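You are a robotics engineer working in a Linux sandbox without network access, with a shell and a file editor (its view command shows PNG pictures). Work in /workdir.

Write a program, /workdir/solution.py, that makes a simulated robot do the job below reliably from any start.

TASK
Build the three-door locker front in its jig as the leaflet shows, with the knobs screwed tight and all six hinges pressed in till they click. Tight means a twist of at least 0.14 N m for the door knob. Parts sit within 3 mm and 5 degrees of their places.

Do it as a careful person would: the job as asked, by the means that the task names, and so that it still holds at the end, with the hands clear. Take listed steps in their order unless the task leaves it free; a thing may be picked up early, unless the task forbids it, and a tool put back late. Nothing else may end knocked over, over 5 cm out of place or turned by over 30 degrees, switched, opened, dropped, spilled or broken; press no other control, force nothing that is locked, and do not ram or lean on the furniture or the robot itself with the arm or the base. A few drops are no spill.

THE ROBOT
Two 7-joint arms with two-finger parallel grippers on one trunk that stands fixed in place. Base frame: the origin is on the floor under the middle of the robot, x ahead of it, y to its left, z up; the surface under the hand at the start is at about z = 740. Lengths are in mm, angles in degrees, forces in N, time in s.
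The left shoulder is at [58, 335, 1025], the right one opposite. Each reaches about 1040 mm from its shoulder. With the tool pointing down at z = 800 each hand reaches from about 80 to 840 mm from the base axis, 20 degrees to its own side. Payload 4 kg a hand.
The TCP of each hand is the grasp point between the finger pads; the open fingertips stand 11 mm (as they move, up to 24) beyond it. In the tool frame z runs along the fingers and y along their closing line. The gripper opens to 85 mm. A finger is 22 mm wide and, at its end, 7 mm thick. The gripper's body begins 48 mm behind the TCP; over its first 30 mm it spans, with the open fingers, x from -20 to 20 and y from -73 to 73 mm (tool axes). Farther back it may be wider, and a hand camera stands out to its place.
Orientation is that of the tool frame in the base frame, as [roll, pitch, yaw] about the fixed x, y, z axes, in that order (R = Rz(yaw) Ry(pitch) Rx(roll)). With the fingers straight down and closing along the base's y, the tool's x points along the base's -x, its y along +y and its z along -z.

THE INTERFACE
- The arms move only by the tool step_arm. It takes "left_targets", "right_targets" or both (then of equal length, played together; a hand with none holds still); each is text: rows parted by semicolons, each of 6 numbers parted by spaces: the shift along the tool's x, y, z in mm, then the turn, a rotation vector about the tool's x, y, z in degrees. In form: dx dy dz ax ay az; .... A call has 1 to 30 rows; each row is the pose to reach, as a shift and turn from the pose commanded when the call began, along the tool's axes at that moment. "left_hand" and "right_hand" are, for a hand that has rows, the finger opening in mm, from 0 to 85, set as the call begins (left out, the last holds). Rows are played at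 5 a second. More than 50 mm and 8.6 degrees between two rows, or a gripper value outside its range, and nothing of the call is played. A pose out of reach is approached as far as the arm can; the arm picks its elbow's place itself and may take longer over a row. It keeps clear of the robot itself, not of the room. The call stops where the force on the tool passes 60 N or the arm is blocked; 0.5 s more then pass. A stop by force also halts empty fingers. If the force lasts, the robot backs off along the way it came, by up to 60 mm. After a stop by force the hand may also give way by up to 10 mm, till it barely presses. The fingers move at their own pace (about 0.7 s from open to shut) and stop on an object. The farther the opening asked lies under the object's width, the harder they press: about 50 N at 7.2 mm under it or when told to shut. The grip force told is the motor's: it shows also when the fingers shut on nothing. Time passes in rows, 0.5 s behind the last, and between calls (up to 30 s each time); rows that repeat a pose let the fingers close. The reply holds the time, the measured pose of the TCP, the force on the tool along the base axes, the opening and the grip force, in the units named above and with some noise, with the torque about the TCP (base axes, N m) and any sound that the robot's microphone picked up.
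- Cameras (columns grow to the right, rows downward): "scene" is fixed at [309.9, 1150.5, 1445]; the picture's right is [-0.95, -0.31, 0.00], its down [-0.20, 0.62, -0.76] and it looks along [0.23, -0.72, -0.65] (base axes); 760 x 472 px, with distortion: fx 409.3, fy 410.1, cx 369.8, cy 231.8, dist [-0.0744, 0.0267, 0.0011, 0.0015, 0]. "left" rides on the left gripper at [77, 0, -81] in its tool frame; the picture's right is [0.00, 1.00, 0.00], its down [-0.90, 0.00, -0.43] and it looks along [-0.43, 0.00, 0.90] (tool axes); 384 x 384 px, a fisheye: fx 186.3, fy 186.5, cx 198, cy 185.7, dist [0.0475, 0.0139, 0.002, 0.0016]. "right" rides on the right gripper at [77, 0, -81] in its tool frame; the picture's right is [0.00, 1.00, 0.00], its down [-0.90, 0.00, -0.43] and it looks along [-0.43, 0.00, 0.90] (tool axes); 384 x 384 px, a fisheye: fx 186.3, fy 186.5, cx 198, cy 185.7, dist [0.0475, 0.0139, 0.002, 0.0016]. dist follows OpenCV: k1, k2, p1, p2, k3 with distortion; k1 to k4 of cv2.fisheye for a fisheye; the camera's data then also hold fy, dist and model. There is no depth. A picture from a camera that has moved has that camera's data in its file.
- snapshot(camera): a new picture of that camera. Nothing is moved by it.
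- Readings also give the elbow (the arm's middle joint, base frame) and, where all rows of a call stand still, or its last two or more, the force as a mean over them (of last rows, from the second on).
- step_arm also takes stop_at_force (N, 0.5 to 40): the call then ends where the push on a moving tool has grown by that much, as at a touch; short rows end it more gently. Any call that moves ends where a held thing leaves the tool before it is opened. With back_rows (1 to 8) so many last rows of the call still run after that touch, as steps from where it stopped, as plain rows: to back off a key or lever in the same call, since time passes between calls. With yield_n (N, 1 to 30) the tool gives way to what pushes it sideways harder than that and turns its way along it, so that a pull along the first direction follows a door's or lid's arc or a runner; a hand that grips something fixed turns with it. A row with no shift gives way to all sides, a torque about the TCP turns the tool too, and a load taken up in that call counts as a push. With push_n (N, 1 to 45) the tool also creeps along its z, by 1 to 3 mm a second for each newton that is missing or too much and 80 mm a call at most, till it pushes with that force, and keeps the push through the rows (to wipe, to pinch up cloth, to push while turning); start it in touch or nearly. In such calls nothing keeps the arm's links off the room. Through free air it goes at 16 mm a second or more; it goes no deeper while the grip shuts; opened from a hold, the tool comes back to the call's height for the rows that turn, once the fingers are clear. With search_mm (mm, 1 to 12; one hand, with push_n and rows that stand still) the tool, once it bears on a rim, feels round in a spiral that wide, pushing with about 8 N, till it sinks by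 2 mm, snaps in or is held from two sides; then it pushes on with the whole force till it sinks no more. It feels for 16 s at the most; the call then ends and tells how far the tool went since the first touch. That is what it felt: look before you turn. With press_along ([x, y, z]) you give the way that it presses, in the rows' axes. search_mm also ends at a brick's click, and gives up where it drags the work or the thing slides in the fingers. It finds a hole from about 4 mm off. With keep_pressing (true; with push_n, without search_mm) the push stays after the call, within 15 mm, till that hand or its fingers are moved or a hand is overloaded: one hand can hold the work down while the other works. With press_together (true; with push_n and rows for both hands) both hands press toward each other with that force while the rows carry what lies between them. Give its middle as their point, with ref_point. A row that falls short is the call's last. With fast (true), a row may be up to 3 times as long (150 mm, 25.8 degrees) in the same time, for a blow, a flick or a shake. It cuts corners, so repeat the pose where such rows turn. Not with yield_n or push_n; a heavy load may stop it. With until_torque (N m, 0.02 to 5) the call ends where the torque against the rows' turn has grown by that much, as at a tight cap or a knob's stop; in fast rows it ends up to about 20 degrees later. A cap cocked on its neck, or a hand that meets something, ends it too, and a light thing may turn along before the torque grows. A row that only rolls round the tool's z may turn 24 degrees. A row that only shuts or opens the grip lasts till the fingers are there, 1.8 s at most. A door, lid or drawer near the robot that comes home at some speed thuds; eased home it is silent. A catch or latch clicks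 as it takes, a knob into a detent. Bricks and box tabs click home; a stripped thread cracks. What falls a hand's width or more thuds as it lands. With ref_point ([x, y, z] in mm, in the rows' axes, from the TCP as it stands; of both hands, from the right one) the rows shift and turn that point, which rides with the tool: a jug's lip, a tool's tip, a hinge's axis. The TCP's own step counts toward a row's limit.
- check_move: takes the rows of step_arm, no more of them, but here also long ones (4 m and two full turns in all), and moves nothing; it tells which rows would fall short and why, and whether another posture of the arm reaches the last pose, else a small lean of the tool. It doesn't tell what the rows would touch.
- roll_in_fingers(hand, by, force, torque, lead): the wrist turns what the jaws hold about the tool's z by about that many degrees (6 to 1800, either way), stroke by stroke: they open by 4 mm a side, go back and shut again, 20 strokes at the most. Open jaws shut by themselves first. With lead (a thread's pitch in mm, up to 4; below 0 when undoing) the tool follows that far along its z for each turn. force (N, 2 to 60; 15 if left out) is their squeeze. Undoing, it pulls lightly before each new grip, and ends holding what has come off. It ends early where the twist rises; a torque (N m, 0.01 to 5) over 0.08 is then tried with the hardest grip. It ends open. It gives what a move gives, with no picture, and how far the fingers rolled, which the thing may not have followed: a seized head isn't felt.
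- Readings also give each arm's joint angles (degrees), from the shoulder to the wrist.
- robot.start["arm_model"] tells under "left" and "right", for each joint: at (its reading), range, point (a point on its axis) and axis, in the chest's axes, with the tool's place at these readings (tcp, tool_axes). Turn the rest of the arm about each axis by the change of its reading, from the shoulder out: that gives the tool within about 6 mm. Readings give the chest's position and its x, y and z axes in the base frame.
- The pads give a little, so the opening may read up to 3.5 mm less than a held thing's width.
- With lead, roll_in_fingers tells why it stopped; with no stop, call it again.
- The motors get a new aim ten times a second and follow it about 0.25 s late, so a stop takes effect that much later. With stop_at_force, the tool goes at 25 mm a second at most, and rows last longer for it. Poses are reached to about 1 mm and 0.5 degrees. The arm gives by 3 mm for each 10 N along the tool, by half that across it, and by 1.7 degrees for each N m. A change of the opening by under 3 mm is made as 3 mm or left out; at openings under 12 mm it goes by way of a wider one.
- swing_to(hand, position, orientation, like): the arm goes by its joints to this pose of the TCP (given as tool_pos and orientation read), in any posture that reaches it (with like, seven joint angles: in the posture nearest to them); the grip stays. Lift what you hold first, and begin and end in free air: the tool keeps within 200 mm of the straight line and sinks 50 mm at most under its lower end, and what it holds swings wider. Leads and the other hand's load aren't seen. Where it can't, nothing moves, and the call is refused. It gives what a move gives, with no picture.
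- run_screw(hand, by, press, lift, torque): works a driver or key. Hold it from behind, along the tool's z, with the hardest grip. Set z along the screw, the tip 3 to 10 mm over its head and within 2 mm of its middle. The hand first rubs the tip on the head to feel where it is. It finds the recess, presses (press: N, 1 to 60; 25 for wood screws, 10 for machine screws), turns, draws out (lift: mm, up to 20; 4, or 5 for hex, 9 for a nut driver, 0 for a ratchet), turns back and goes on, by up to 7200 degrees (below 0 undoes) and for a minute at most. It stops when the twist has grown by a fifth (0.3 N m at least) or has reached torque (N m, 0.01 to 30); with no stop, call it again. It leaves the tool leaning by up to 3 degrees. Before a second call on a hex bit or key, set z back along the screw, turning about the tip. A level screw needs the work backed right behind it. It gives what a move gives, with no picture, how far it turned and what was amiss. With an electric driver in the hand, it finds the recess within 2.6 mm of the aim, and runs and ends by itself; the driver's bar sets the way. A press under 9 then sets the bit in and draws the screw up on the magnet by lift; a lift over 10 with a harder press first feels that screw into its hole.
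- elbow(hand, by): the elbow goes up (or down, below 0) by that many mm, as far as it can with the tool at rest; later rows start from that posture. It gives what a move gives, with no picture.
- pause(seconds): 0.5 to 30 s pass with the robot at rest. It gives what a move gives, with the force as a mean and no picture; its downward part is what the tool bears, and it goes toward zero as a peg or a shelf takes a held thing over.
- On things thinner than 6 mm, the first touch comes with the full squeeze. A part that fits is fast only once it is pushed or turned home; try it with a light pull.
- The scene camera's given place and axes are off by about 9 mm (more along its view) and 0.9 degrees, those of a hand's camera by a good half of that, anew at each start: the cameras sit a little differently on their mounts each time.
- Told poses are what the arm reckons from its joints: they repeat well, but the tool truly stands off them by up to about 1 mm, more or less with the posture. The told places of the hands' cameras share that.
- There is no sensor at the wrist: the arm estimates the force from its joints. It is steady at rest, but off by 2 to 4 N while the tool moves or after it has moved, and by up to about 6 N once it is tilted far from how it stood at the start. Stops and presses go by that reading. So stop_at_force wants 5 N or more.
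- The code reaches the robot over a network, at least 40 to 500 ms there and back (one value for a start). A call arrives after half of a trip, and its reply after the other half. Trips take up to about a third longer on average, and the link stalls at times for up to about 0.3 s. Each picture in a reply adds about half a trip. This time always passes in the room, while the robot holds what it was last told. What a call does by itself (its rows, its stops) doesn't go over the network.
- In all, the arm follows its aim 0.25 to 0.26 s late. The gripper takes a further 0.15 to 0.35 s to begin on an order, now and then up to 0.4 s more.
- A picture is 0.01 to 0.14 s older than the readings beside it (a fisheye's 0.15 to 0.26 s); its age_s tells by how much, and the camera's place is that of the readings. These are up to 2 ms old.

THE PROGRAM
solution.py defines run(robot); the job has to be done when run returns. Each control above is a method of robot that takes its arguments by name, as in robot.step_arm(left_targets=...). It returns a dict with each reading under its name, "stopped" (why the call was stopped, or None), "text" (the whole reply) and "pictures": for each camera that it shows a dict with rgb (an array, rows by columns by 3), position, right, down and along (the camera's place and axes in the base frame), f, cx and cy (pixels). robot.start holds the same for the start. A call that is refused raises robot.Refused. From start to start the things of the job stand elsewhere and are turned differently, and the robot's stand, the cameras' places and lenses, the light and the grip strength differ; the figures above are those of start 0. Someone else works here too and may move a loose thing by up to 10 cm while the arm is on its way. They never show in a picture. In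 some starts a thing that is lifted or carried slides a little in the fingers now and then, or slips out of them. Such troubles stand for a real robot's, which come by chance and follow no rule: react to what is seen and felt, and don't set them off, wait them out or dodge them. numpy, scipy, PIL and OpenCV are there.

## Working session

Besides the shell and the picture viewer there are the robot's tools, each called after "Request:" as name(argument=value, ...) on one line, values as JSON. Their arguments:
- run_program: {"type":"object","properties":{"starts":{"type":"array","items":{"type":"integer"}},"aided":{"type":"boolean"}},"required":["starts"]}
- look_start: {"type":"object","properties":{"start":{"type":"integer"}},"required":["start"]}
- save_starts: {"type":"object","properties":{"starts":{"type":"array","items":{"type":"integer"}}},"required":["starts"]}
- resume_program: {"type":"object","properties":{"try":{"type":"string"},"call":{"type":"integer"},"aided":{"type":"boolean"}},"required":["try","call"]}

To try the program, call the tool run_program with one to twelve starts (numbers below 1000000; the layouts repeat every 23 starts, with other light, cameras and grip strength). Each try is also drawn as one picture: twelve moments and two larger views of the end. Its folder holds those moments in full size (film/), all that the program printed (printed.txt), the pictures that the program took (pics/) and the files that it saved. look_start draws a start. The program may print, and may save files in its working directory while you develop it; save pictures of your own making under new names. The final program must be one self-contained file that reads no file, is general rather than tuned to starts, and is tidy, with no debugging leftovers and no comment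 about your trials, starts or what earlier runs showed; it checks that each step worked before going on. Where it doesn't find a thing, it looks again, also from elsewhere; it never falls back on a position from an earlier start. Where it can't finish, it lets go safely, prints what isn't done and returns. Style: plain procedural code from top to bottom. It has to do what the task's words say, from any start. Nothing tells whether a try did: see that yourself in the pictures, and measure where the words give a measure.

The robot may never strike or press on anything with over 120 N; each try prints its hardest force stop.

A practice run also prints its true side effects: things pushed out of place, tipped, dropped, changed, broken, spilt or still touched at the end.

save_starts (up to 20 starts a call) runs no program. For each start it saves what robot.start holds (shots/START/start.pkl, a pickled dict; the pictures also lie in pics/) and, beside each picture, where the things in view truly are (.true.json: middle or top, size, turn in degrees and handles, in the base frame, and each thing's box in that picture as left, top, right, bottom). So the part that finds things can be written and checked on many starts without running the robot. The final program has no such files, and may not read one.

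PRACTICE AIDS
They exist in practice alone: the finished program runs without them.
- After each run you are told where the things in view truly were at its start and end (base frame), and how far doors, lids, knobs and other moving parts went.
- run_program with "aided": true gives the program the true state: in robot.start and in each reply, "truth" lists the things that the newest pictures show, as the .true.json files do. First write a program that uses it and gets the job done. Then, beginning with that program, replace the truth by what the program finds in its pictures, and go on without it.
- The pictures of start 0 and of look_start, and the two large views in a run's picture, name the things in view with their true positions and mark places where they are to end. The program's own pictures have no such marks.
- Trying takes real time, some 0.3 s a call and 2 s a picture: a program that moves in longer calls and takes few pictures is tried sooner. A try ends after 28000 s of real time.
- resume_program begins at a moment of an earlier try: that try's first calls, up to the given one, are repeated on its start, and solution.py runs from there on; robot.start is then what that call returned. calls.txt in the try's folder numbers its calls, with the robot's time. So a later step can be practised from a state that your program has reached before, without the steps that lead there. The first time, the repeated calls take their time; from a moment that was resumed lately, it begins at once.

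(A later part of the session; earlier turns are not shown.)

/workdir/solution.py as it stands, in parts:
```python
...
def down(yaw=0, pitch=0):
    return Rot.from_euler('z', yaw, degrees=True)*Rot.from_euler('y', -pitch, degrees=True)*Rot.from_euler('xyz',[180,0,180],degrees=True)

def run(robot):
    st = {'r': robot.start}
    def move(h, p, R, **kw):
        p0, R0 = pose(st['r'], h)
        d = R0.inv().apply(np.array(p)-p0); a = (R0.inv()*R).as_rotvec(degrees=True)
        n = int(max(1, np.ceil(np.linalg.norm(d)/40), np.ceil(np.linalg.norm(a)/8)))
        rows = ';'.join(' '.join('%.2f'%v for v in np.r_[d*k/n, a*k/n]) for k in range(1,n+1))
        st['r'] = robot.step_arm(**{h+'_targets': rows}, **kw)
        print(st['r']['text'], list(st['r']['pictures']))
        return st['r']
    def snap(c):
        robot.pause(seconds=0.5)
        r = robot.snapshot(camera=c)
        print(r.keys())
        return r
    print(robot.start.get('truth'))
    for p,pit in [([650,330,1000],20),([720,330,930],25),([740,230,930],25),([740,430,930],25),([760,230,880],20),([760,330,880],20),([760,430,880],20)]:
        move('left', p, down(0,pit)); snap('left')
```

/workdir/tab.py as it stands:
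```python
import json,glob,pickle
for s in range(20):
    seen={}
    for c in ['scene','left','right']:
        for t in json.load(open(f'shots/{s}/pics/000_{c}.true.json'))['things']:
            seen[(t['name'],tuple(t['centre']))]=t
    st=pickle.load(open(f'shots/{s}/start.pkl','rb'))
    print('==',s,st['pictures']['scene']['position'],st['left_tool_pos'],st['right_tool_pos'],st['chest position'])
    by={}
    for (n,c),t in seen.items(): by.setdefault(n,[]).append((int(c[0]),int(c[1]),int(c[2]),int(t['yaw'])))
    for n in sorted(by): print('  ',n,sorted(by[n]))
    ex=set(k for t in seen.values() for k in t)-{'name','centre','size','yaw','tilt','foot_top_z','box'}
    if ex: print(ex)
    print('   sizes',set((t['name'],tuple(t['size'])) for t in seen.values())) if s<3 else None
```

```bash
cd /workdir; ls -R runs/004_start0; cat runs/004_start0/calls.txt; head -c 1500 runs/004_start0/printed.txt; python3 -c "
import cv2,numpy as np,glob
fs=sorted(glob.glob('runs/004_start0/pics/*left.png'))
print(fs)
ims=[cv2.resize(cv2.imread(f),None,fx=2,fy=2,interpolation=cv2.INTER_CUBIC) for f in fs[-7:-3]]
cv2.imwrite('m.png',np.vstack([np.hstack(ims[i:i+2]) for i in range(0,4,2)]))
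"
```

```text
runs/004_start0:
calls.txt
film
film.png
pics
printed.txt
solution.py

runs/004_start0/film:
00_0s.png
01_0s.png
02_6s.png
03_6s.png
04_6s.png
05_11s.png
06_11s.png
07_16s.png
08_16s.png
09_16s.png
10_19s.png
11_19s.png

runs/004_start0/pics:
000_left.json
000_left.png
000_right.json
000_right.png
000_scene.json
000_scene.png
003_left.json
003_left.png
007_left.json
007_left.png
010_left.json
010_left.png
014_left.json
014_left.png
017_left.json
017_left.png
021_left.json
021_left.png
024_left.json
024_left.png
1 1.7 s step_arm
2 2.8 s pause
3 2.9 s snapshot
4 4.5 s step_arm
5 5.6 s pause
6 5.7 s snapshot
7 7.0 s step_arm
8 8.1 s pause
9 8.2 s snapshot
10 9.8 s step_arm
11 10.9 s pause
12 11.0 s snapshot
13 12.8 s step_arm
14 13.9 s pause
15 14.0 s snapshot
16 15.4 s step_arm
17 16.5 s pause
18 16.6 s snapshot
19 17.8 s step_arm
20 18.9 s pause
21 19.0 s snapshot
[{'name': 'plain rail', 'centre': [321.0, 298.0, 749.0], 'size': [674.0, 36.0, 18.0], 'yaw': -90.0, 'tilt': 0, 'foot_top_z': [740.0, 758.0]}, {'name': 'drilled rail', 'centre': [397.0, 233.0, 749.0], 'size': [674.0, 36.0, 18.0], 'yaw': -90.0, 'tilt': 0, 'foot_top_z': [740.0, 758.0]}, {'name': 'stile', 'centre': [732.0, 708.0, 749.0], 'size': [36.0, 222.0, 18.0], 'yaw': -174.0, 'tilt': 0, 'foot_top_z': [740.0, 758.0]}, {'name': 'stile', 'centre': [711.0, 468.0, 749.0], 'size': [36.0, 222.0, 18.0], 'yaw': 10.0, 'tilt': 0, 'foot_top_z': [740.0, 758.0]}, {'name': 'stile', 'centre': [720.0, 168.0, 749.0], 'size': [36.0, 222.0, 18.0], 'yaw': -18.0, 'tilt': 0, 'foot_top_z': [740.0, 758.0]}, {'name': 'stile', 'centre': [886.0, -20.0, 749.0], 'size': [36.0, 222.0, 18.0], 'yaw': 89.0, 'tilt': 0, 'foot_top_z': [740.0, 758.0]}, {'name': 'locker door', 'centre': [380.0, 738.0, 777.0], 'size': [157.0, 147.0, 29.0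], 'yaw': -88.0, 'tilt': 0, 'foot_top_z': [762.0, 791.0]}, {'name': 'locker door', 'centre': [570.0, 738.0, 777.0], 'size': [157.0, 147.0, 29.0], 'yaw': -93.0, 'tilt': 0, 'foot_top_z': [762.0, 791.0]}, {'name': 'locker door', 'centre': [540.0, -218.0, 777.0], 'size': [157.0, 147.0, 29.0], 'yaw': -88.0, 'tilt': 0, 'foot_top_z': [762.0, 791.0]}, {'name': 'door knob', 'centre': [766.0, -160.0, 753.0], 'size': [30.0, 30.0, 26.0], 'yaw': -52.0, 'tilt': 0, 'foot_top_z': [740.0, 766.0]}, {'name': 'door knob', 'centre': [762.0, -97.0, 753.0], 'size': [30.0, 30.0, 26.0], 'yaw': -121.0, 'til['runs/004_start0/pics/000_left.png', 'runs/004_start0/pics/003_left.png', 'runs/004_start0/pics/007_left.png', 'runs/004_start0/pics/010_left.png', 'runs/004_start0/pics/014_left.png', 'runs/004_start0/pics/017_left.png', 'runs/004_start0/pics/021_left.png', 'runs/004_start0/pics/024_left.png']
```

View /workdir/m.png

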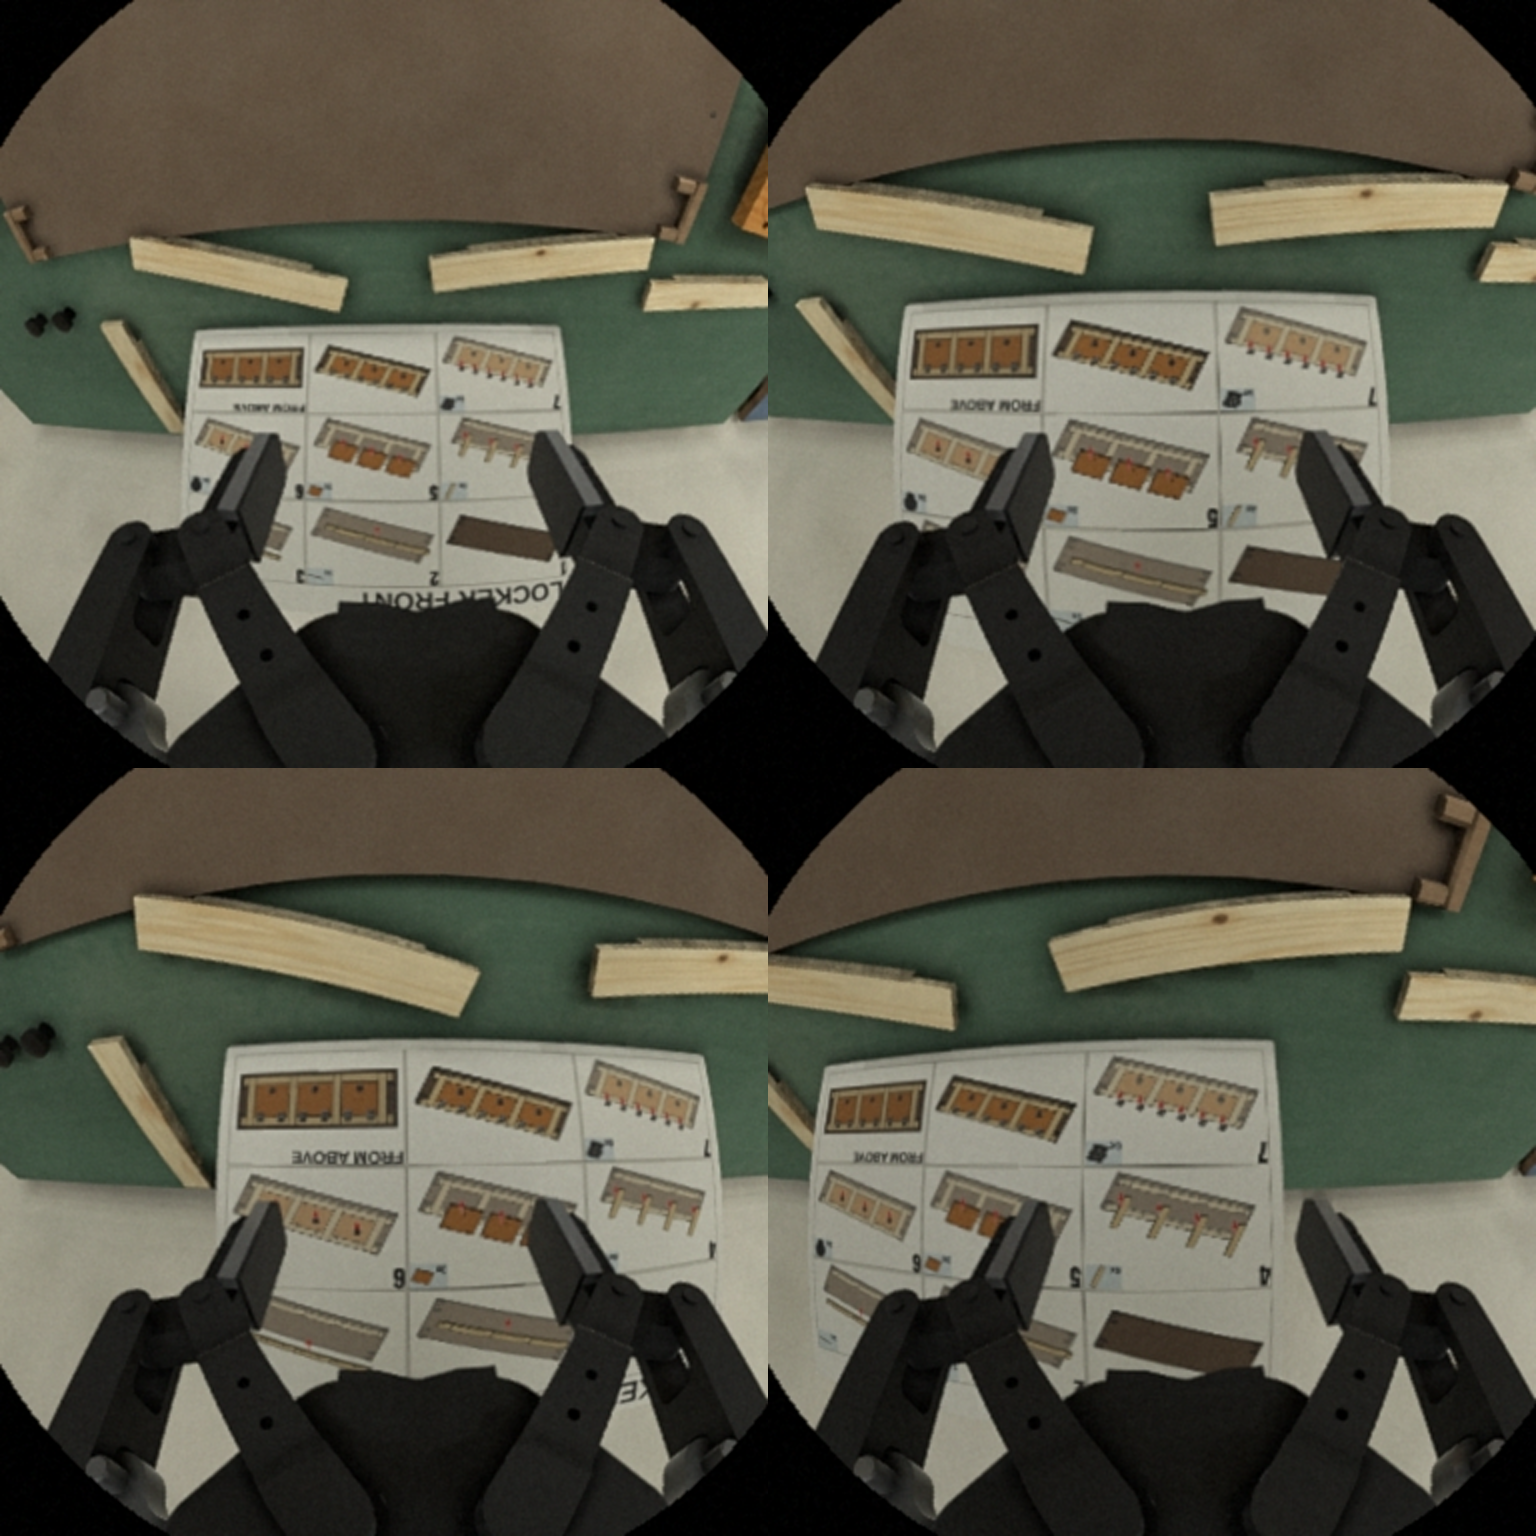

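View /workdir/runs/004_start0/film.png

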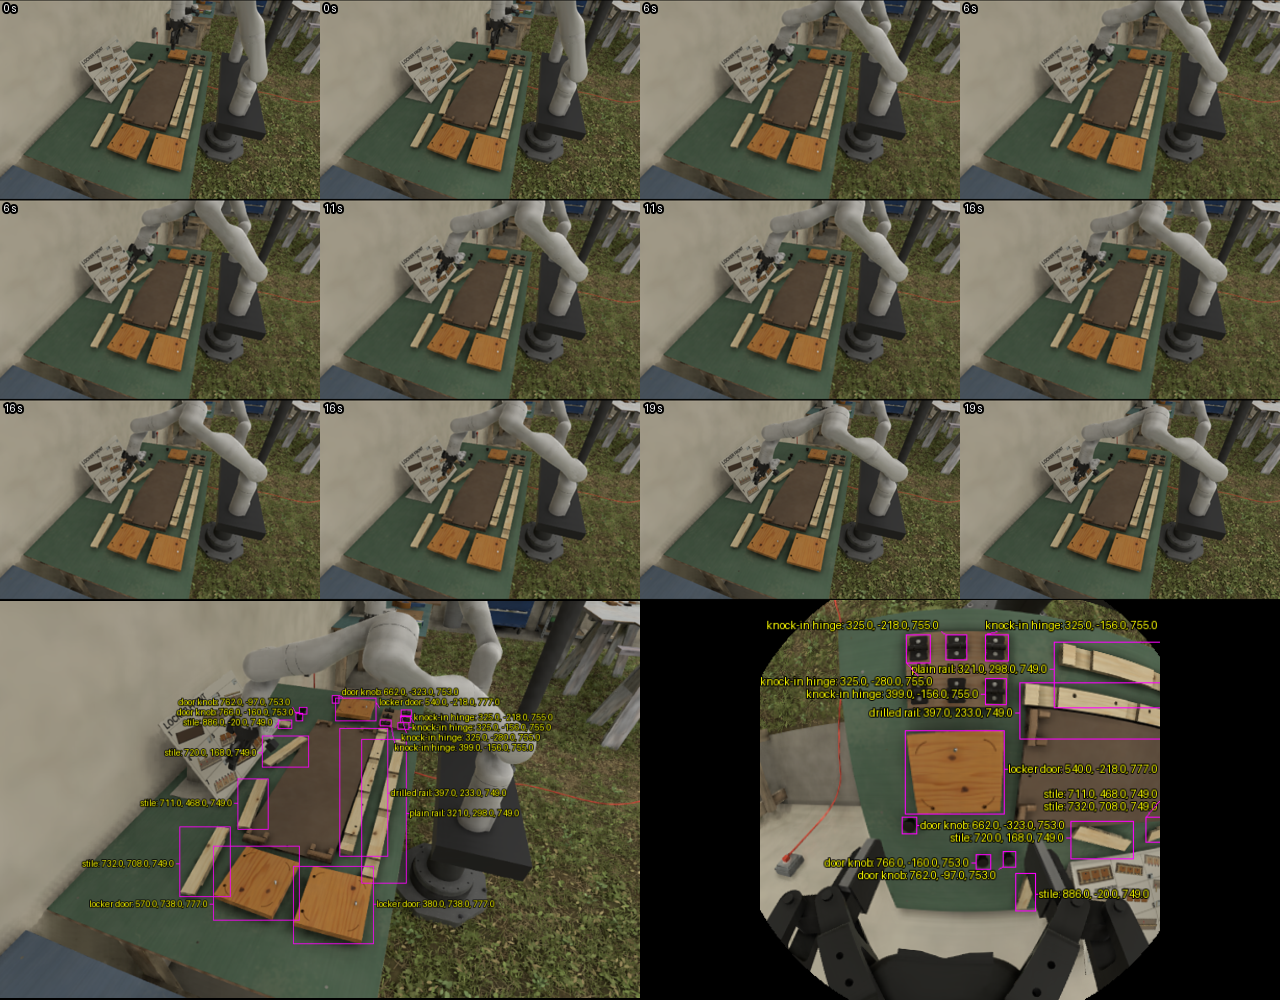

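```bash
cd /workdir; mkdir -p dev; cat > dev/geo.py <<'E'
import numpy as np, cv2, json
def load(path):
    c=json.load(open(path.replace('.png','.json')))
    c={k:(np.array(v,float) if isinstance(v,list) else v) for k,v in c.items()}
    c['rgb']=cv2.imread(path)[:,:,::-1].copy()
    return c
def axes(c): 
    M=np.array([c['right'],c['down'],c['along']],float)
    u,s,v=np.linalg.svd(M); return u@v
def project(c,P):
    q=(np.asarray(P,float)-c['position'])@axes(c).T
    d=c['dist']
    if c['model']=='fisheye':
        r=np.hypot(q[...,0],q[...,1]); th=np.arctan2(r,q[...,2]); t2=th*th
        s=th*(1+t2*(d[0]+t2*(d[1]+t2*(d[2]+t2*d[3]))))/np.maximum(r,1e-9)
        x,y=q[...,0]*s,q[...,1]*s
    else:
        a,b=q[...,0]/q[...,2],q[...,1]/q[...,2]; r2=a*a+b*b
        k=1+r2*(d[0]+r2*(d[1]+r2*d[4]))
        x=a*k+2*d[2]*a*b+d[3]*(r2+2*a*a); y=b*k+d[2]*(r2+2*b*b)+2*d[3]*a*b
    return np.stack([c['cx']+c['f']*x,c['cy']+c['fy']*y],-1)
def ray(c,uv):
    uv=np.asarray(uv,float); d=c['dist']
    x=(uv[...,0]-c['cx'])/c['f']; y=(uv[...,1]-c['cy'])/c['fy']
    if c['model']=='fisheye':
        rd=np.hypot(x,y); th=rd.copy()
        for _ in range(20):
            t2=th*th; th=rd/(1+t2*(d[0]+t2*(d[1]+t2*(d[2]+t2*d[3]))))
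        s=np.sin(th)/np.maximum(rd,1e-9); q=np.stack([x*s,y*s,np.cos(th)],-1)
    else:
        a,b=x.copy(),y.copy()
        for _ in range(20):
            r2=a*a+b*b; k=1+r2*(d[0]+r2*(d[1]+r2*d[4]))
            a,b=(x-2*d[2]*a*b-d[3]*(r2+2*a*a))/k,(y-d[2]*(r2+2*b*b)-2*d[3]*a*b)/k
        q=np.stack([a,b,np.ones_like(a)],-1); q/=np.linalg.norm(q,axis=-1,keepdims=True)
    return q@axes(c)
def hit(c,uv,z):
    d=ray(c,uv); return c['position']+d*((z-c['position'][2])/d[...,2])[...,None]
def tri(obs):
    A=np.zeros((3,3)); b=np.zeros(3)
    for c,uv in obs:
        d=ray(c,uv); M=np.eye(3)-np.outer(d,d); A+=M; b+=M@c['position']
    return np.linalg.solve(A,b)
def warp(c,o,ex,ey,w,h,res):
    u,v=np.meshgrid(np.arange(int(w/res))*res,np.arange(int(h/res))*res)
    P=np.asarray(o,float)+u[...,None]*np.asarray(ex,float)+v[...,None]*np.asarray(ey,float)
    m=project(c,P).astype(np.float32)
    return cv2.remap(c['rgb'],m[...,0],m[...,1],cv2.INTER_CUBIC)
def top(c,x,y,z,w,h,res,grid=0):
    """robot's view from above: up=+x, right=-y; centred on x,y"""
    im=warp(c,[x+h/2,y+w/2,z],[0,-1,0],[-1,0,0],w,h,res)[:,:,::-1].copy()
    if grid:
        for Y in np.arange(np.ceil((y-w/2)/grid)*grid,y+w/2,grid):
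            u=int(round((y+w/2-Y)/res)); cv2.line(im,(u,0),(u,8),(0,255,255),1); cv2.putText(im,'%d'%Y,(u-12,20),0,0.35,(0,255,255),1)
            for X in np.arange(np.ceil((x-h/2)/grid)*grid,x+h/2,grid):
                v=int(round((x+h/2-X)/res)); cv2.drawMarker(im,(u,v),(255,255,0),0,4)
        for X in np.arange(np.ceil((x-h/2)/grid)*grid,x+h/2,grid):
            v=int(round((x+h/2-X)/res)); cv2.line(im,(0,v),(8,v),(0,255,255),1); cv2.putText(im,'%d'%X,(10,v+4),0,0.35,(0,255,255),1)
    return im
def mont(ims,n,path='/workdir/m.png'):
    h=max(i.shape[0] for i in ims); w=max(i.shape[1] for i in ims)
    ims=[cv2.copyMakeBorder(i,0,h-i.shape[0]+2,0,w-i.shape[1]+2,0) for i in ims]
    while len(ims)%n: ims.append(ims[0]*0)
    cv2.imwrite(path,np.vstack([np.hstack(ims[i:i+n]) for i in range(0,len(ims),n)]))
E
cd dev; python3 -c "
from geo import *
cs=[load('../runs/004_start0/pics/%03d_left.png'%i) for i in (14,17,21,24)]
"
python3 -c "
from geo import *
a,b,c,d=[load('../runs/004_start0/pics/%03d_left.png'%i) for i in (14,17,21,24)]
" ; cd ..; python3 - <<'E'
import sys; sys.path.insert(0,'dev')
from geo import *
a,b,c,d=[load('runs/004_start0/pics/%03d_left.png'%i) for i in (3,7,10,14)]
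def P(*o): print(tri([(cc,(np.array(uv)%768-0.5)/2) for cc,uv in o]).round(1))
P((a,(196,328)),(b,(904,306)),(c,(228,1044)),(d,(827,1066)))
P((a,(559,325)),(b,(1376,296)),(c,(703,1054)),(d,(1274,1041)))
P((a,(307,413)),(b,(1047,412)),(c,(408,1165)),(d,(922,1165)))
P((a,(438,413)),(b,(1218,413)),(c,(586,1164)),(d,(1085,1165)))
P((a,(305,498)),(b,(1045,531)),(c,(408,1290)))
P((a,(439,501)),(b,(1219,529)),(d,(1083,1293)))
E
python3 tab.py >/dev/null; sed -i 's/range(20)/[20,21,22,23,46,24,34,57]/' tab.py; python3 tab.py
```

```text
[801.9  92.5 735.9]
[797.2 513.3 737.2]
[845.8 238.6 821.5]
[847.2 371.4 820.1]
[888.9 238.7 897.1]
[890.9 371.  896.4]
== 20 [  12.2 -332.5 1809. ] [503.5, 204.7, 1052.9] [492.0, -231.2, 1008.9] [-0.0, -0.0, 1024.7]
   door knob [(602, -190, 753, -1), (618, -255, 753, -92), (637, -331, 753, -93)]
   drilled rail [(346, 206, 749, -90)]
   knock-in hinge [(275, -330, 755, -90), (275, -268, 755, -90), (275, -206, 755, -90), (349, -206, 755, -90)]
   locker door [(330, 688, 777, -88), (490, -268, 777, -88), (520, 688, 777, -93)]
   plain rail [(253, 199, 749, -87)]
   stile [(674, 654, 749, -169), (679, 52, 749, 10), (683, 379, 749, -15), (739, -205, 749, -137)]
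== 21 [  25.  1800.2 1811.8] [472.8, 268.3, 1032.0] [444.7, -114.1, 1059.1] [-0.2, -0.1, 1024.9]
   door knob [(666, -119, 753, -73), (707, -174, 753, -102), (723, -88, 753, -87)]
   drilled rail [(371, 266, 749, -89)]
   knock-in hinge [(325, -280, 755, -90), (325, -218, 755, -90), (325, -156, 755, -90), (399, -156, 755, -90)]
   locker door [(380, 738, 777, -88), (540, -218, 777, -88), (570, 738, 777, -93)]
   plain rail [(281, 481, 749, -88)]
   stile [(705, 128, 749, 5), (715, 397, 749, -5), (780, 619, 749, -123), (826, -80, 749, 30)]
== 22 [-230.1  721.7 2106. ] [445.5, 113.4, 1071.0] [478.2, -258.5, 1005.3] [0.2, -0.0, 1024.7]
   door knob [(626, -313, 753, -98), (631, -258, 753, -96), (651, -399, 753, -74)]
   drilled rail [(337, 128, 749, -88)]
   knock-in hinge [(275, -380, 755, -90), (275, -318, 755, -90), (275, -256, 755, -90), (349, -256, 755, -90)]
   locker door [(330, 638, 777, -88), (490, -318, 777, -88), (520, 638, 777, -93)]
   plain rail [(251, 144, 749, -91)]
   stile [(662, 98, 749, -13), (677, 352, 749, 11), (686, 635, 749, -153), (736, -235, 749, 152)]
== 23 [  56.9 1043.1 1456.5] [538.8, 320.2, 1003.9] [437.0, -142.6, 1076.9] [-0.0, -0.2, 1024.9]
   door knob [(662, -323, 753, -86), (762, -97, 753, -121), (766, -160, 753, -52)]
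   drilled rail [(397, 233, 749, -90)]
   knock-in hinge [(325, -280, 755, -90), (325, -218, 755, -90), (325, -156, 755, -90), (399, -156, 755, -90)]
   locker door [(380, 738, 777, -88), (540, -218, 777, -88), (570, 738, 777, -93)]
   plain rail [(321, 298, 749, -90)]
   stile [(711, 468, 749, 10), (720, 168, 749, -18), (732, 708, 749, -174), (886, -20, 749, 89)]
== 46 [ 155.2 1014.3 1566.7] [473.8, 266.1, 1001.1] [436.1, -146.2, 1046.8] [-0.0, -0.0, 1024.6]
   door knob [(662, -323, 753, -86), (762, -97, 753, -121), (766, -160, 753, -52)]
   drilled rail [(397, 233, 749, -90)]
   knock-in hinge [(325, -280, 755, -90), (325, -218, 755, -90), (325, -156, 755, -90), (399, -156, 755, -90)]
   locker door [(380, 738, 777, -88), (540, -218, 777, -88), (570, 738, 777, -93)]
   plain rail [(321, 298, 749, -90)]
   stile [(711, 468, 749, 10), (720, 168, 749, -18), (732, 708, 749, -174), (886, -20, 749, 89)]
== 24 [-121.8 1416.4 1785.2] [539.7, 349.2, 996.6] [447.0, -108.5, 1078.4] [0.0, 0.0, 1024.8]
   door knob [(607, -154, 753, -78), (661, -234, 753, -122), (687, -128, 753, -57)]
   drilled rail [(326, 288, 749, -89)]
   knock-in hinge [(275, -230, 755, -90), (275, -168, 755, -90), (275, -106, 755, -90), (349, -106, 755, -90)]
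   locker door [(330, 788, 777, -88), (490, -168, 777, -88), (520, 788, 777, -93)]
   plain rail [(264, 342, 749, -90)]
   stile [(653, 456, 749, -3), (666, 129, 749, -6), (715, 807, 749, 129), (765, -146, 749, -5)]
== 34 [ 362.  1071.6 1688.3] [507.5, 193.6, 1018.6] [442.4, -126.4, 1088.8] [-0.1, -0.1, 1024.8]
   door knob [(722, -136, 753, -61), (732, -271, 753, -79), (776, -186, 753, -105)]
   drilled rail [(433, 232, 749, -92)]
   knock-in hinge [(375, -280, 755, -90), (375, -218, 755, -90), (375, -156, 755, -90), (449, -156, 755, -90)]
   locker door [(430, 738, 777, -88), (590, -218, 777, -88), (744, 696, 765, -113)]
   plain rail [(349, 297, 749, 93)]
   stile [(766, 373, 749, 11), (771, 119, 749, -5), (825, 661, 749, 171), (888, -155, 749, -35)]
== 57 [ 286.  1197.2 1508.8] [503.0, 203.6, 1011.4] [518.5, -159.1, 1004.8] [-0.0, -0.2, 1024.8]
   door knob [(722, -136, 753, -61), (732, -270, 753, -79), (776, -185, 753, -105)]
   drilled rail [(433, 232, 749, -92)]
   knock-in hinge [(375, -280, 755, -90), (375, -218, 755, -90), (375, -156, 755, -90), (449, -156, 755, -90)]
   locker door [(430, 738, 777, -88), (590, -218, 777, -88), (744, 696, 765, -113)]
   plain rail [(349, 297, 749, 93)]
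   stile [(766, 374, 749, 11), (771, 120, 749, -5), (825, 661, 749, 171), (888, -154, 749, -35)]
```

```bash
cd /workdir; python3 - <<'E'
s=open('solution.py').read()
s=s[:s.index("    print(robot.start.get")]
s=s.replace("        print(st['r']['text'], list(st['r']['pictures']))\n","        print(st['r'][h+'_tool_pos'],st['r']['stopped'])\n").replace("        print(r.keys())\n","")
s+='''    u=np.array([0.49,0,0.872]); n=np.array([-0.872,0,0.49])
    move('left',[700,305,980],down(0,60))
    for s,ys in [(232,(440,305,165)),(141,(165,305,440)),(48,(440,305,165))]:
        for y in ys:
            move('left', np.array([800,y,737])+u*(s+67)+n*28, down(0,60)); snap('left')
    move('left',[700,305,980],down(0,60))
'''
open('solution.py','w').write(s)
E
```

```text
(no output)
```

Request:
run_program(starts=[0])

```text
start 0: the program ran to its end; ended at 33 s after 29 calls; force stops 0; side effects: none; picture: runs/005_start0/film.png
truly, at the start (base frame, mm): plain rail middle [321.0, 298.0, 749.0], turned -90.0 degrees; drilled rail middle [397.0, 233.0, 749.0], turned -90.0 degrees; stile middle [732.0, 708.0, 749.0], turned -174.0 degrees; stile middle [711.0, 468.0, 749.0], turned 10.0 degrees; stile middle [720.0, 168.0, 749.0], turned -18.0 degrees; stile middle [886.0, -20.0, 749.0], turned 89.0 degrees; locker door middle [380.0, 738.0, 777.0], turned -88.0 degrees; locker door middle [570.0, 738.0, 777.0], turned -93.0 degrees; locker door middle [540.0, -218.0, 777.0], turned -88.0 degrees; door knob middle [766.0, -160.0, 753.0], turned -52.0 degrees; door knob middle [762.0, -97.0, 753.0], turned -121.0 degrees; door knob middle [662.0, -323.0, 753.0], turned -86.0 degrees; knock-in hinge middle [325.0, -156.0, 755.0], turned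 -90.0 degrees; knock-in hinge middle [325.0, -218.0, 755.0], turned -90.0 degrees; knock-in hinge middle [325.0, -280.0, 755.0], turned -90.0 degrees; knock-in hinge middle [399.0, -156.0, 755.0], turned -90.0 degrees
truly, at the end (base frame, mm): plain rail middle [321.0, 298.0, 749.0], turned -90.0 degrees; drilled rail middle [397.0, 233.0, 749.0], turned -90.0 degrees; stile middle [732.0, 708.0, 749.0], turned -174.0 degrees; stile middle [711.0, 468.0, 749.0], turned 10.0 degrees; stile middle [720.0, 168.0, 749.0], turned -18.0 degrees; stile middle [886.0, -20.0, 749.0], turned 89.0 degrees; locker door middle [380.0, 738.0, 777.0], turned -88.0 degrees; locker door middle [570.0, 738.0, 777.0], turned -93.0 degrees; locker door middle [540.0, -218.0, 777.0], turned -88.0 degrees; door knob middle [766.0, -160.0, 753.0], turned -52.0 degrees; door knob middle [762.0, -97.0, 753.0], turned -121.0 degrees; door knob middle [662.0, -323.0, 753.0], turned -86.0 degrees; knock-in hinge middle [325.0, -156.0, 755.0], turned -90.0 degrees; knock-in hinge middle [325.0, -218.0, 755.0], turned -90.0 degrees; knock-in hinge middle [325.0, -280.0, 755.0], turned -90.0 degrees; knock-in hinge middle [399.0, -156.0, 755.0], turned -90.0 degrees
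[700.5, 304.6, 980.1] None
[921.4, 438.8, 1011.1] None
[922.4, 307.7, 1011.9] None
[922.7, 163.8, 1010.9] None
[876.9, 165.0, 932.6] None
[877.8, 303.8, 932.3] None
[877.2, 440.8, 931.2] None
[832.0, 439.2, 851.5] None
[832.3, 307.6, 851.3] None
[831.9, 165.3, 849.9] None
[700.5, 304.3, 980.5] None
```

```bash
cd /workdir; python3 - <<'E'
import sys,glob; sys.path.insert(0,'dev')
from geo import *
fs=sorted(glob.glob('runs/005_start0/pics/*left.png'))[1:]
u=np.array([0.49,0,0.872]); ims=[];k=0
for s,ys in [(232,(440,305,165)),(141,(165,305,440)),(48,(440,305,165))]:
    row=[]
    for y in ys:
        c=load(fs[k]);k+=1
        row.append((-y,warp(c,np.array([800,y+80,737])+u*(s+52),[0,-1,0],-u,160,104,0.2)[:,:,::-1]))
    ims+=[r[1] for r in sorted(row,key=lambda r:r[0])]
mont(ims[:6],2); mont(ims[6:],2,'m2.png')
E
```

```text
(no output)
```

View /workdir/m.png

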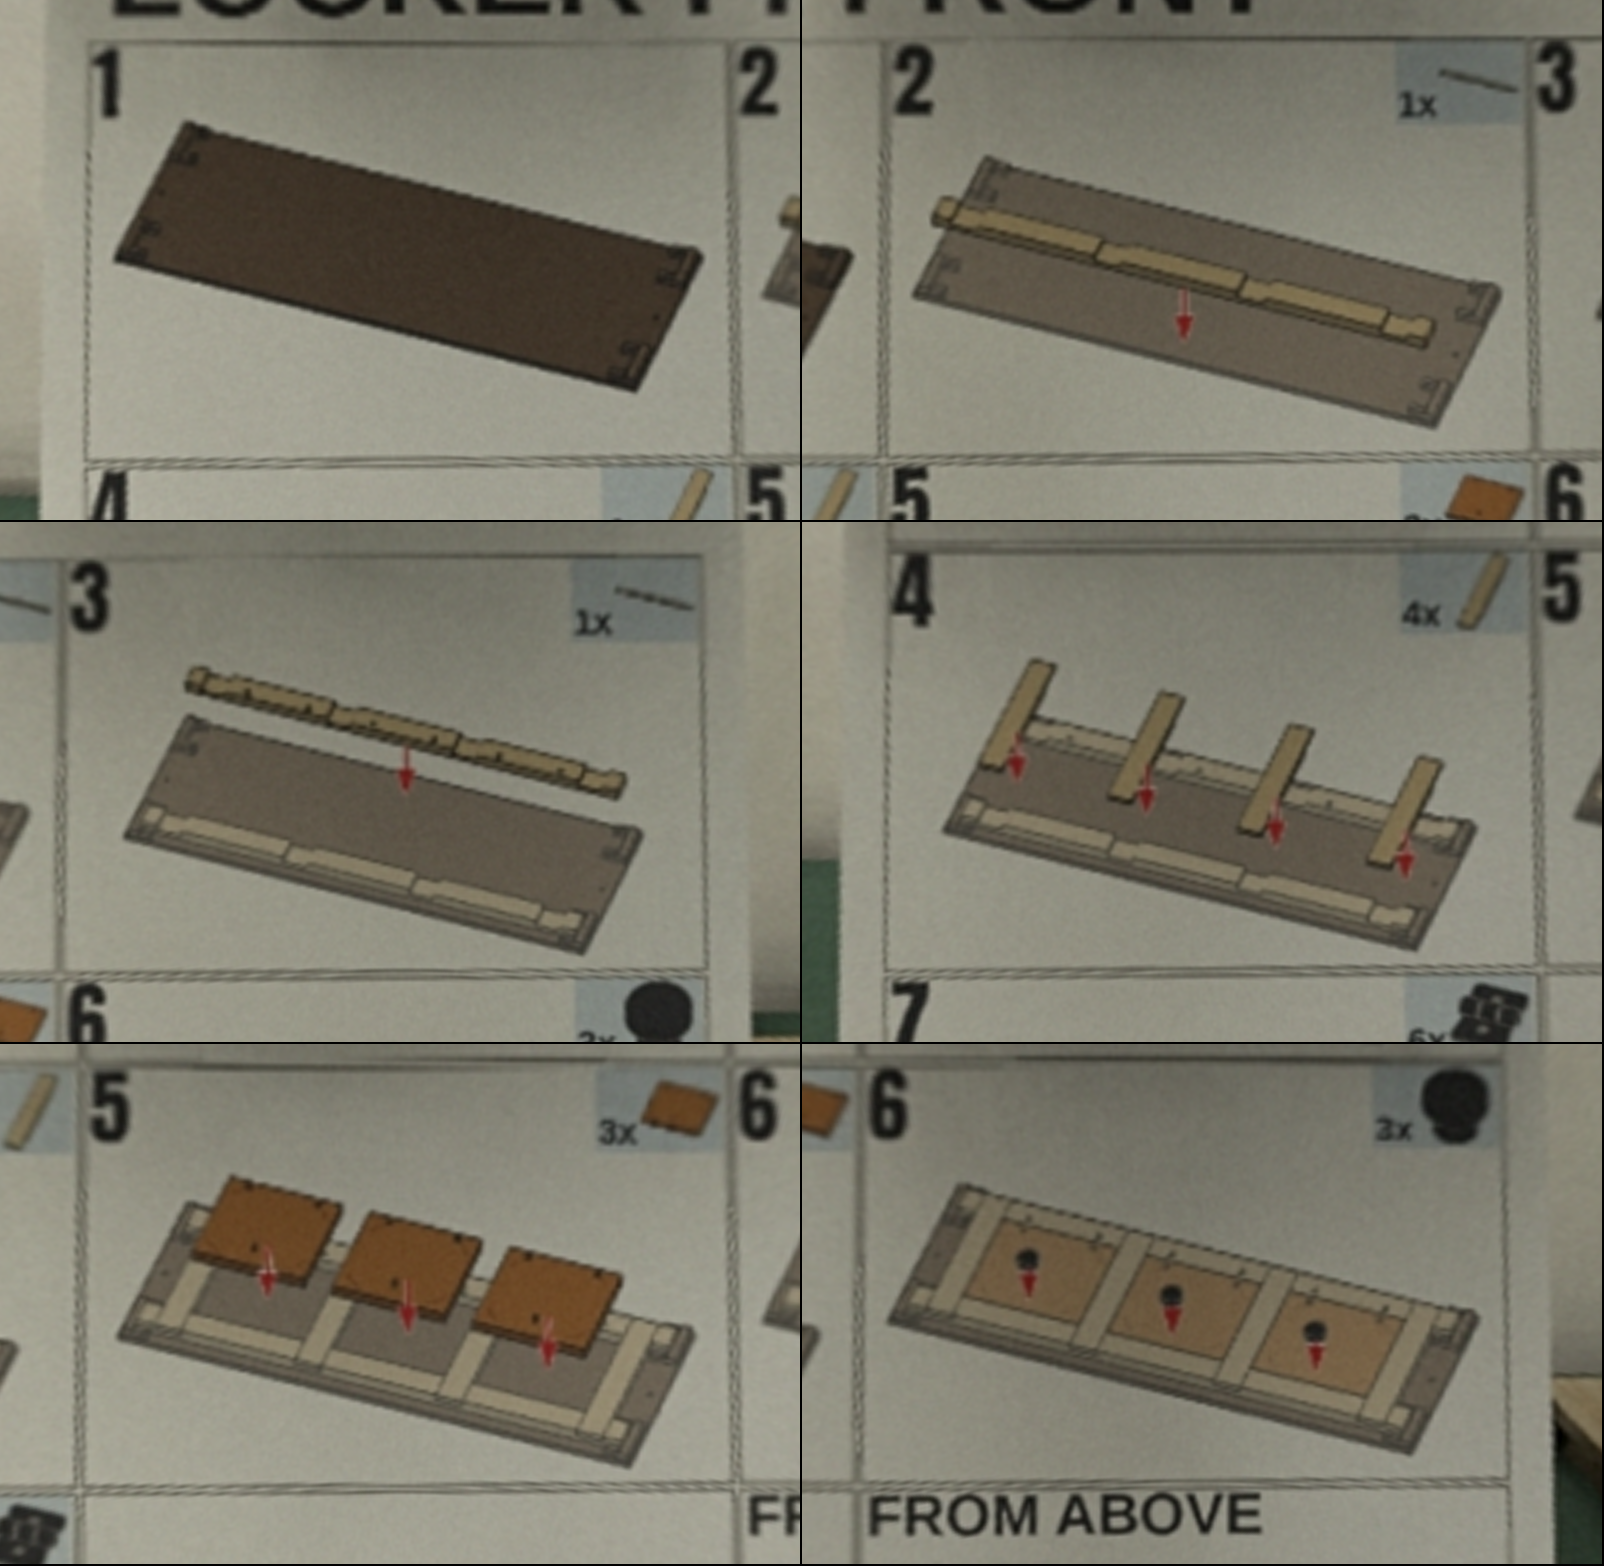

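View /workdir/m2.png

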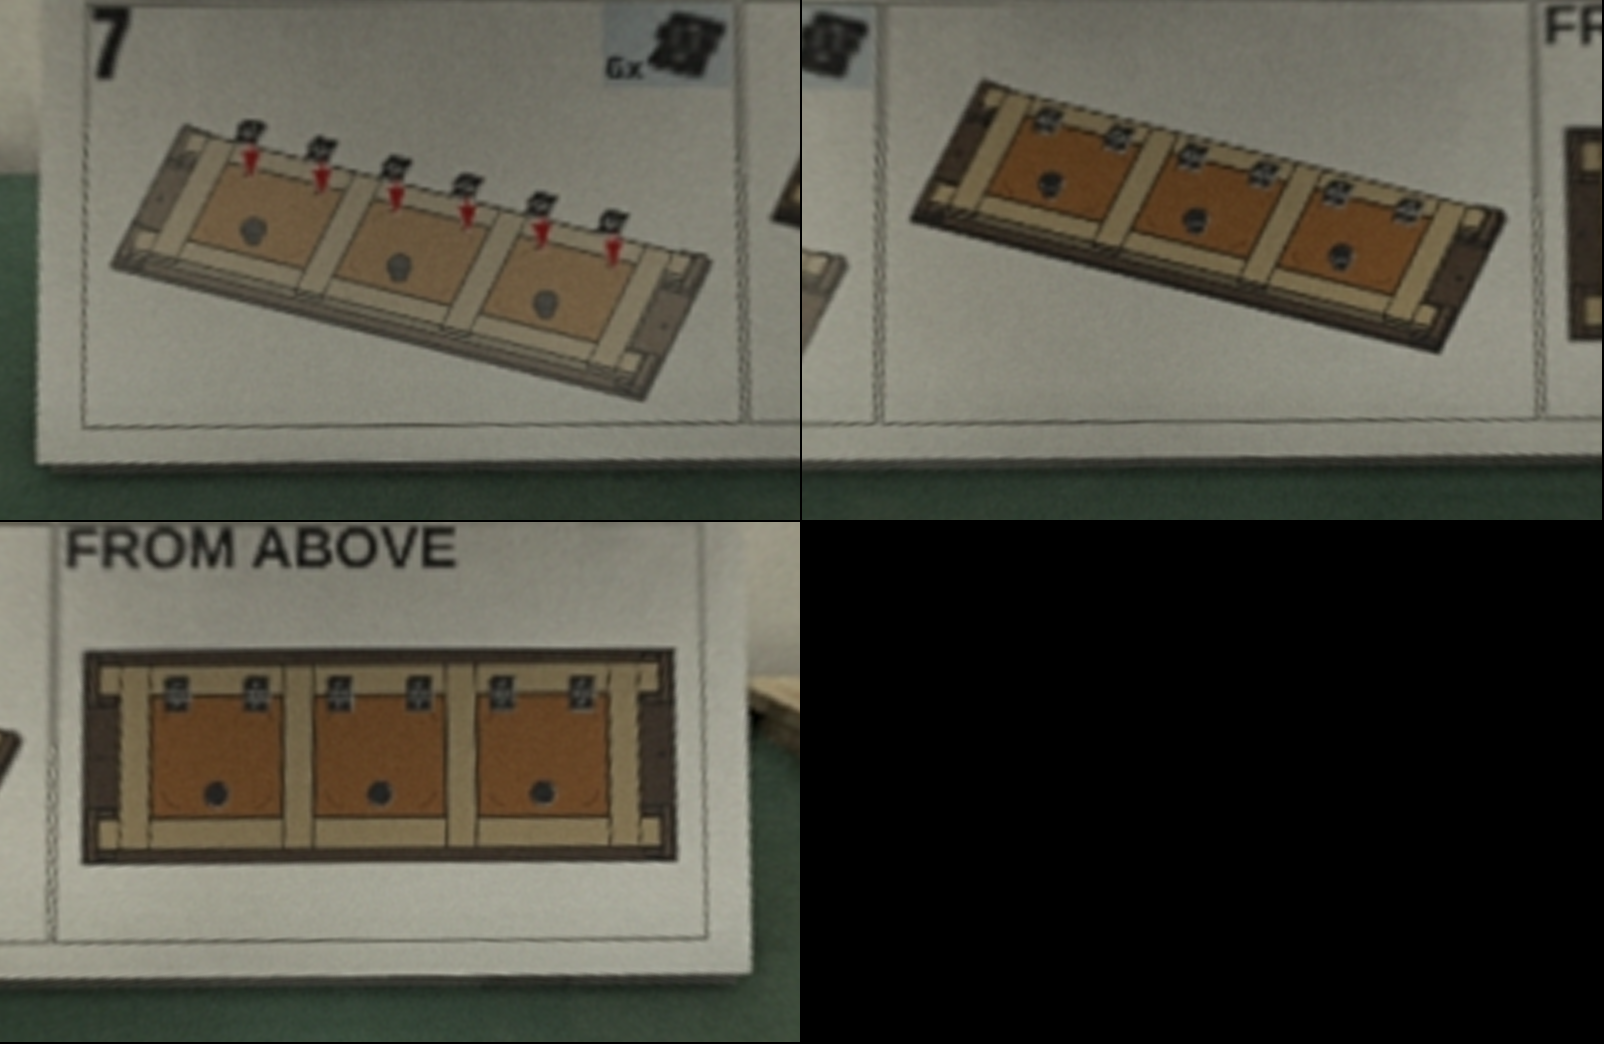

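```bash
cd /workdir; python3 - <<'E'
s=open('solution.py').read()
s=s[:s.index("    u=np.array([0.49")]
s+='''    for p,yaw,pit in [([520,620,820],0,0),([700,620,820],0,0),([640,738,830],0,0),([450,738,830],0,0),([440,580,820],0,0),([440,440,800],0,0),([440,300,800],0,0),([440,160,800],0,0),([500,300,900],0,0)]:
        move('left', p, down(yaw,pit)); snap('left')
    move('left',[500,500,950],down())
    for p,yaw,pit in [([520,-20,820],0,0),([700,-20,820],0,0),([800,-130,790],0,0),([740,-130,800],0,30),([610,-218,830],0,0),([480,-218,830],0,0),([400,-218,790],0,0),([470,-218,815],0,0),([325,-218,790],0,0),([325,-290,790],90,0),([325,-300,790],90,30),([540,-380,800],90,30)]:
        move('right', p, down(yaw,pit)); snap('right')
'''
open('solution.py','w').write(s)
E
```

```text
(no output)
```

Request:
run_program(starts=[0], aided=true)

```text
start 0: the program ran to its end; ended at 67 s after 64 calls; force stops 0; side effects: none; picture: runs/006_start0/film.png
truly, at the start (base frame, mm): plain rail middle [321.0, 298.0, 749.0], turned -90.0 degrees; drilled rail middle [397.0, 233.0, 749.0], turned -90.0 degrees; stile middle [732.0, 708.0, 749.0], turned -174.0 degrees; stile middle [711.0, 468.0, 749.0], turned 10.0 degrees; stile middle [720.0, 168.0, 749.0], turned -18.0 degrees; stile middle [886.0, -20.0, 749.0], turned 89.0 degrees; locker door middle [380.0, 738.0, 777.0], turned -88.0 degrees; locker door middle [570.0, 738.0, 777.0], turned -93.0 degrees; locker door middle [540.0, -218.0, 777.0], turned -88.0 degrees; door knob middle [766.0, -160.0, 753.0], turned -52.0 degrees; door knob middle [762.0, -97.0, 753.0], turned -121.0 degrees; door knob middle [662.0, -323.0, 753.0], turned -86.0 degrees; knock-in hinge middle [325.0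, -156.0, 755.0], turned -90.0 degrees; knock-in hinge middle [325.0, -218.0, 755.0], turned -90.0 degrees; knock-in hinge middle [325.0, -280.0, 755.0], turned -90.0 degrees; knock-in hinge middle [399.0, -156.0, 755.0], turned -90.0 degrees
truly, at the end (base frame, mm): plain rail middle [321.0, 298.0, 749.0], turned -90.0 degrees; drilled rail middle [397.0, 233.0, 749.0], turned -90.0 degrees; stile middle [732.0, 708.0, 749.0], turned -174.0 degrees; stile middle [711.0, 468.0, 749.0], turned 10.0 degrees; stile middle [720.0, 168.0, 749.0], turned -18.0 degrees; stile middle [886.0, -20.0, 749.0], turned 89.0 degrees; locker door middle [380.0, 738.0, 777.0], turned -88.0 degrees; locker door middle [570.0, 738.0, 777.0], turned -93.0 degrees; locker door middle [540.0, -218.0, 777.0], turned -88.0 degrees; door knob middle [766.0, -160.0, 753.0], turned -52.0 degrees; door knob middle [762.0, -97.0, 753.0], turned -121.0 degrees; door knob middle [662.0, -323.0, 753.0], turned -86.0 degrees; knock-in hinge middle [325.0, -156.0, 755.0], turned -90.0 degrees; knock-in hinge middle [325.0, -218.0, 755.0], turned -90.0 degrees; knock-in hinge middle [325.0, -280.0, 755.0], turned -90.0 degrees; knock-in hinge middle [399.0, -156.0, 755.0], turned -90.0 degrees
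[520.2, 618.8, 820.8] None
[644.8, 619.2, 819.7] None
[643.9, 622.2, 819.4] None
[512.7, 700.4, 826.9] None
[439.6, 579.5, 819.8] None
[439.7, 439.5, 800.9] None
[439.8, 300.0, 801.4] None
[440.7, 159.5, 800.4] None
[499.4, 300.9, 900.5] None
[500.8, 500.0, 951.2] None
[520.7, -20.4, 820.8] None
[699.7, -20.2, 819.5] None
[741.6, -68.0, 805.9] None
[739.7, -130.3, 800.1] None
[610.6, -218.0, 830.5] None
[479.3, -218.0, 830.2] None
[401.0, -218.6, 790.4] None
[469.9, -218.0, 814.5] None
[324.4, -218.1, 789.9] None
[326.2, -289.7, 789.2] None
[323.3, -293.5, 790.1] None
[325.4, -294.0, 790.6] None
```

```bash
cd /workdir; python3 - <<'E'
import sys,glob; sys.path.insert(0,'dev')
from geo import *
fs=sorted(glob.glob('runs/006_start0/pics/*.png'))[3:]
print(list(enumerate(fs)))
ims=[cv2.resize(cv2.imread(f)[:300],None,fx=1.5,fy=1.5,interpolation=cv2.INTER_CUBIC) for f in fs]
mont(ims[:9],3); mont(ims[9:],3,'m2.png')
E
```

```text
[(0, 'runs/006_start0/pics/003_left.png'), (1, 'runs/006_start0/pics/007_left.png'), (2, 'runs/006_start0/pics/010_left.png'), (3, 'runs/006_start0/pics/014_left.png'), (4, 'runs/006_start0/pics/017_left.png'), (5, 'runs/006_start0/pics/021_left.png'), (6, 'runs/006_start0/pics/024_left.png'), (7, 'runs/006_start0/pics/028_left.png'), (8, 'runs/006_start0/pics/031_left.png'), (9, 'runs/006_start0/pics/036_right.png'), (10, 'runs/006_start0/pics/040_right.png'), (11, 'runs/006_start0/pics/043_right.png'), (12, 'runs/006_start0/pics/047_right.png'), (13, 'runs/006_start0/pics/050_right.png'), (14, 'runs/006_start0/pics/054_right.png'), (15, 'runs/006_start0/pics/057_right.png'), (16, 'runs/006_start0/pics/061_right.png'), (17, 'runs/006_start0/pics/064_right.png'), (18, 'runs/006_start0/pics/068_right.png'), (19, 'runs/006_start0/pics/071_right.png'),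 (20, 'runs/006_start0/pics/075_right.png')]
```

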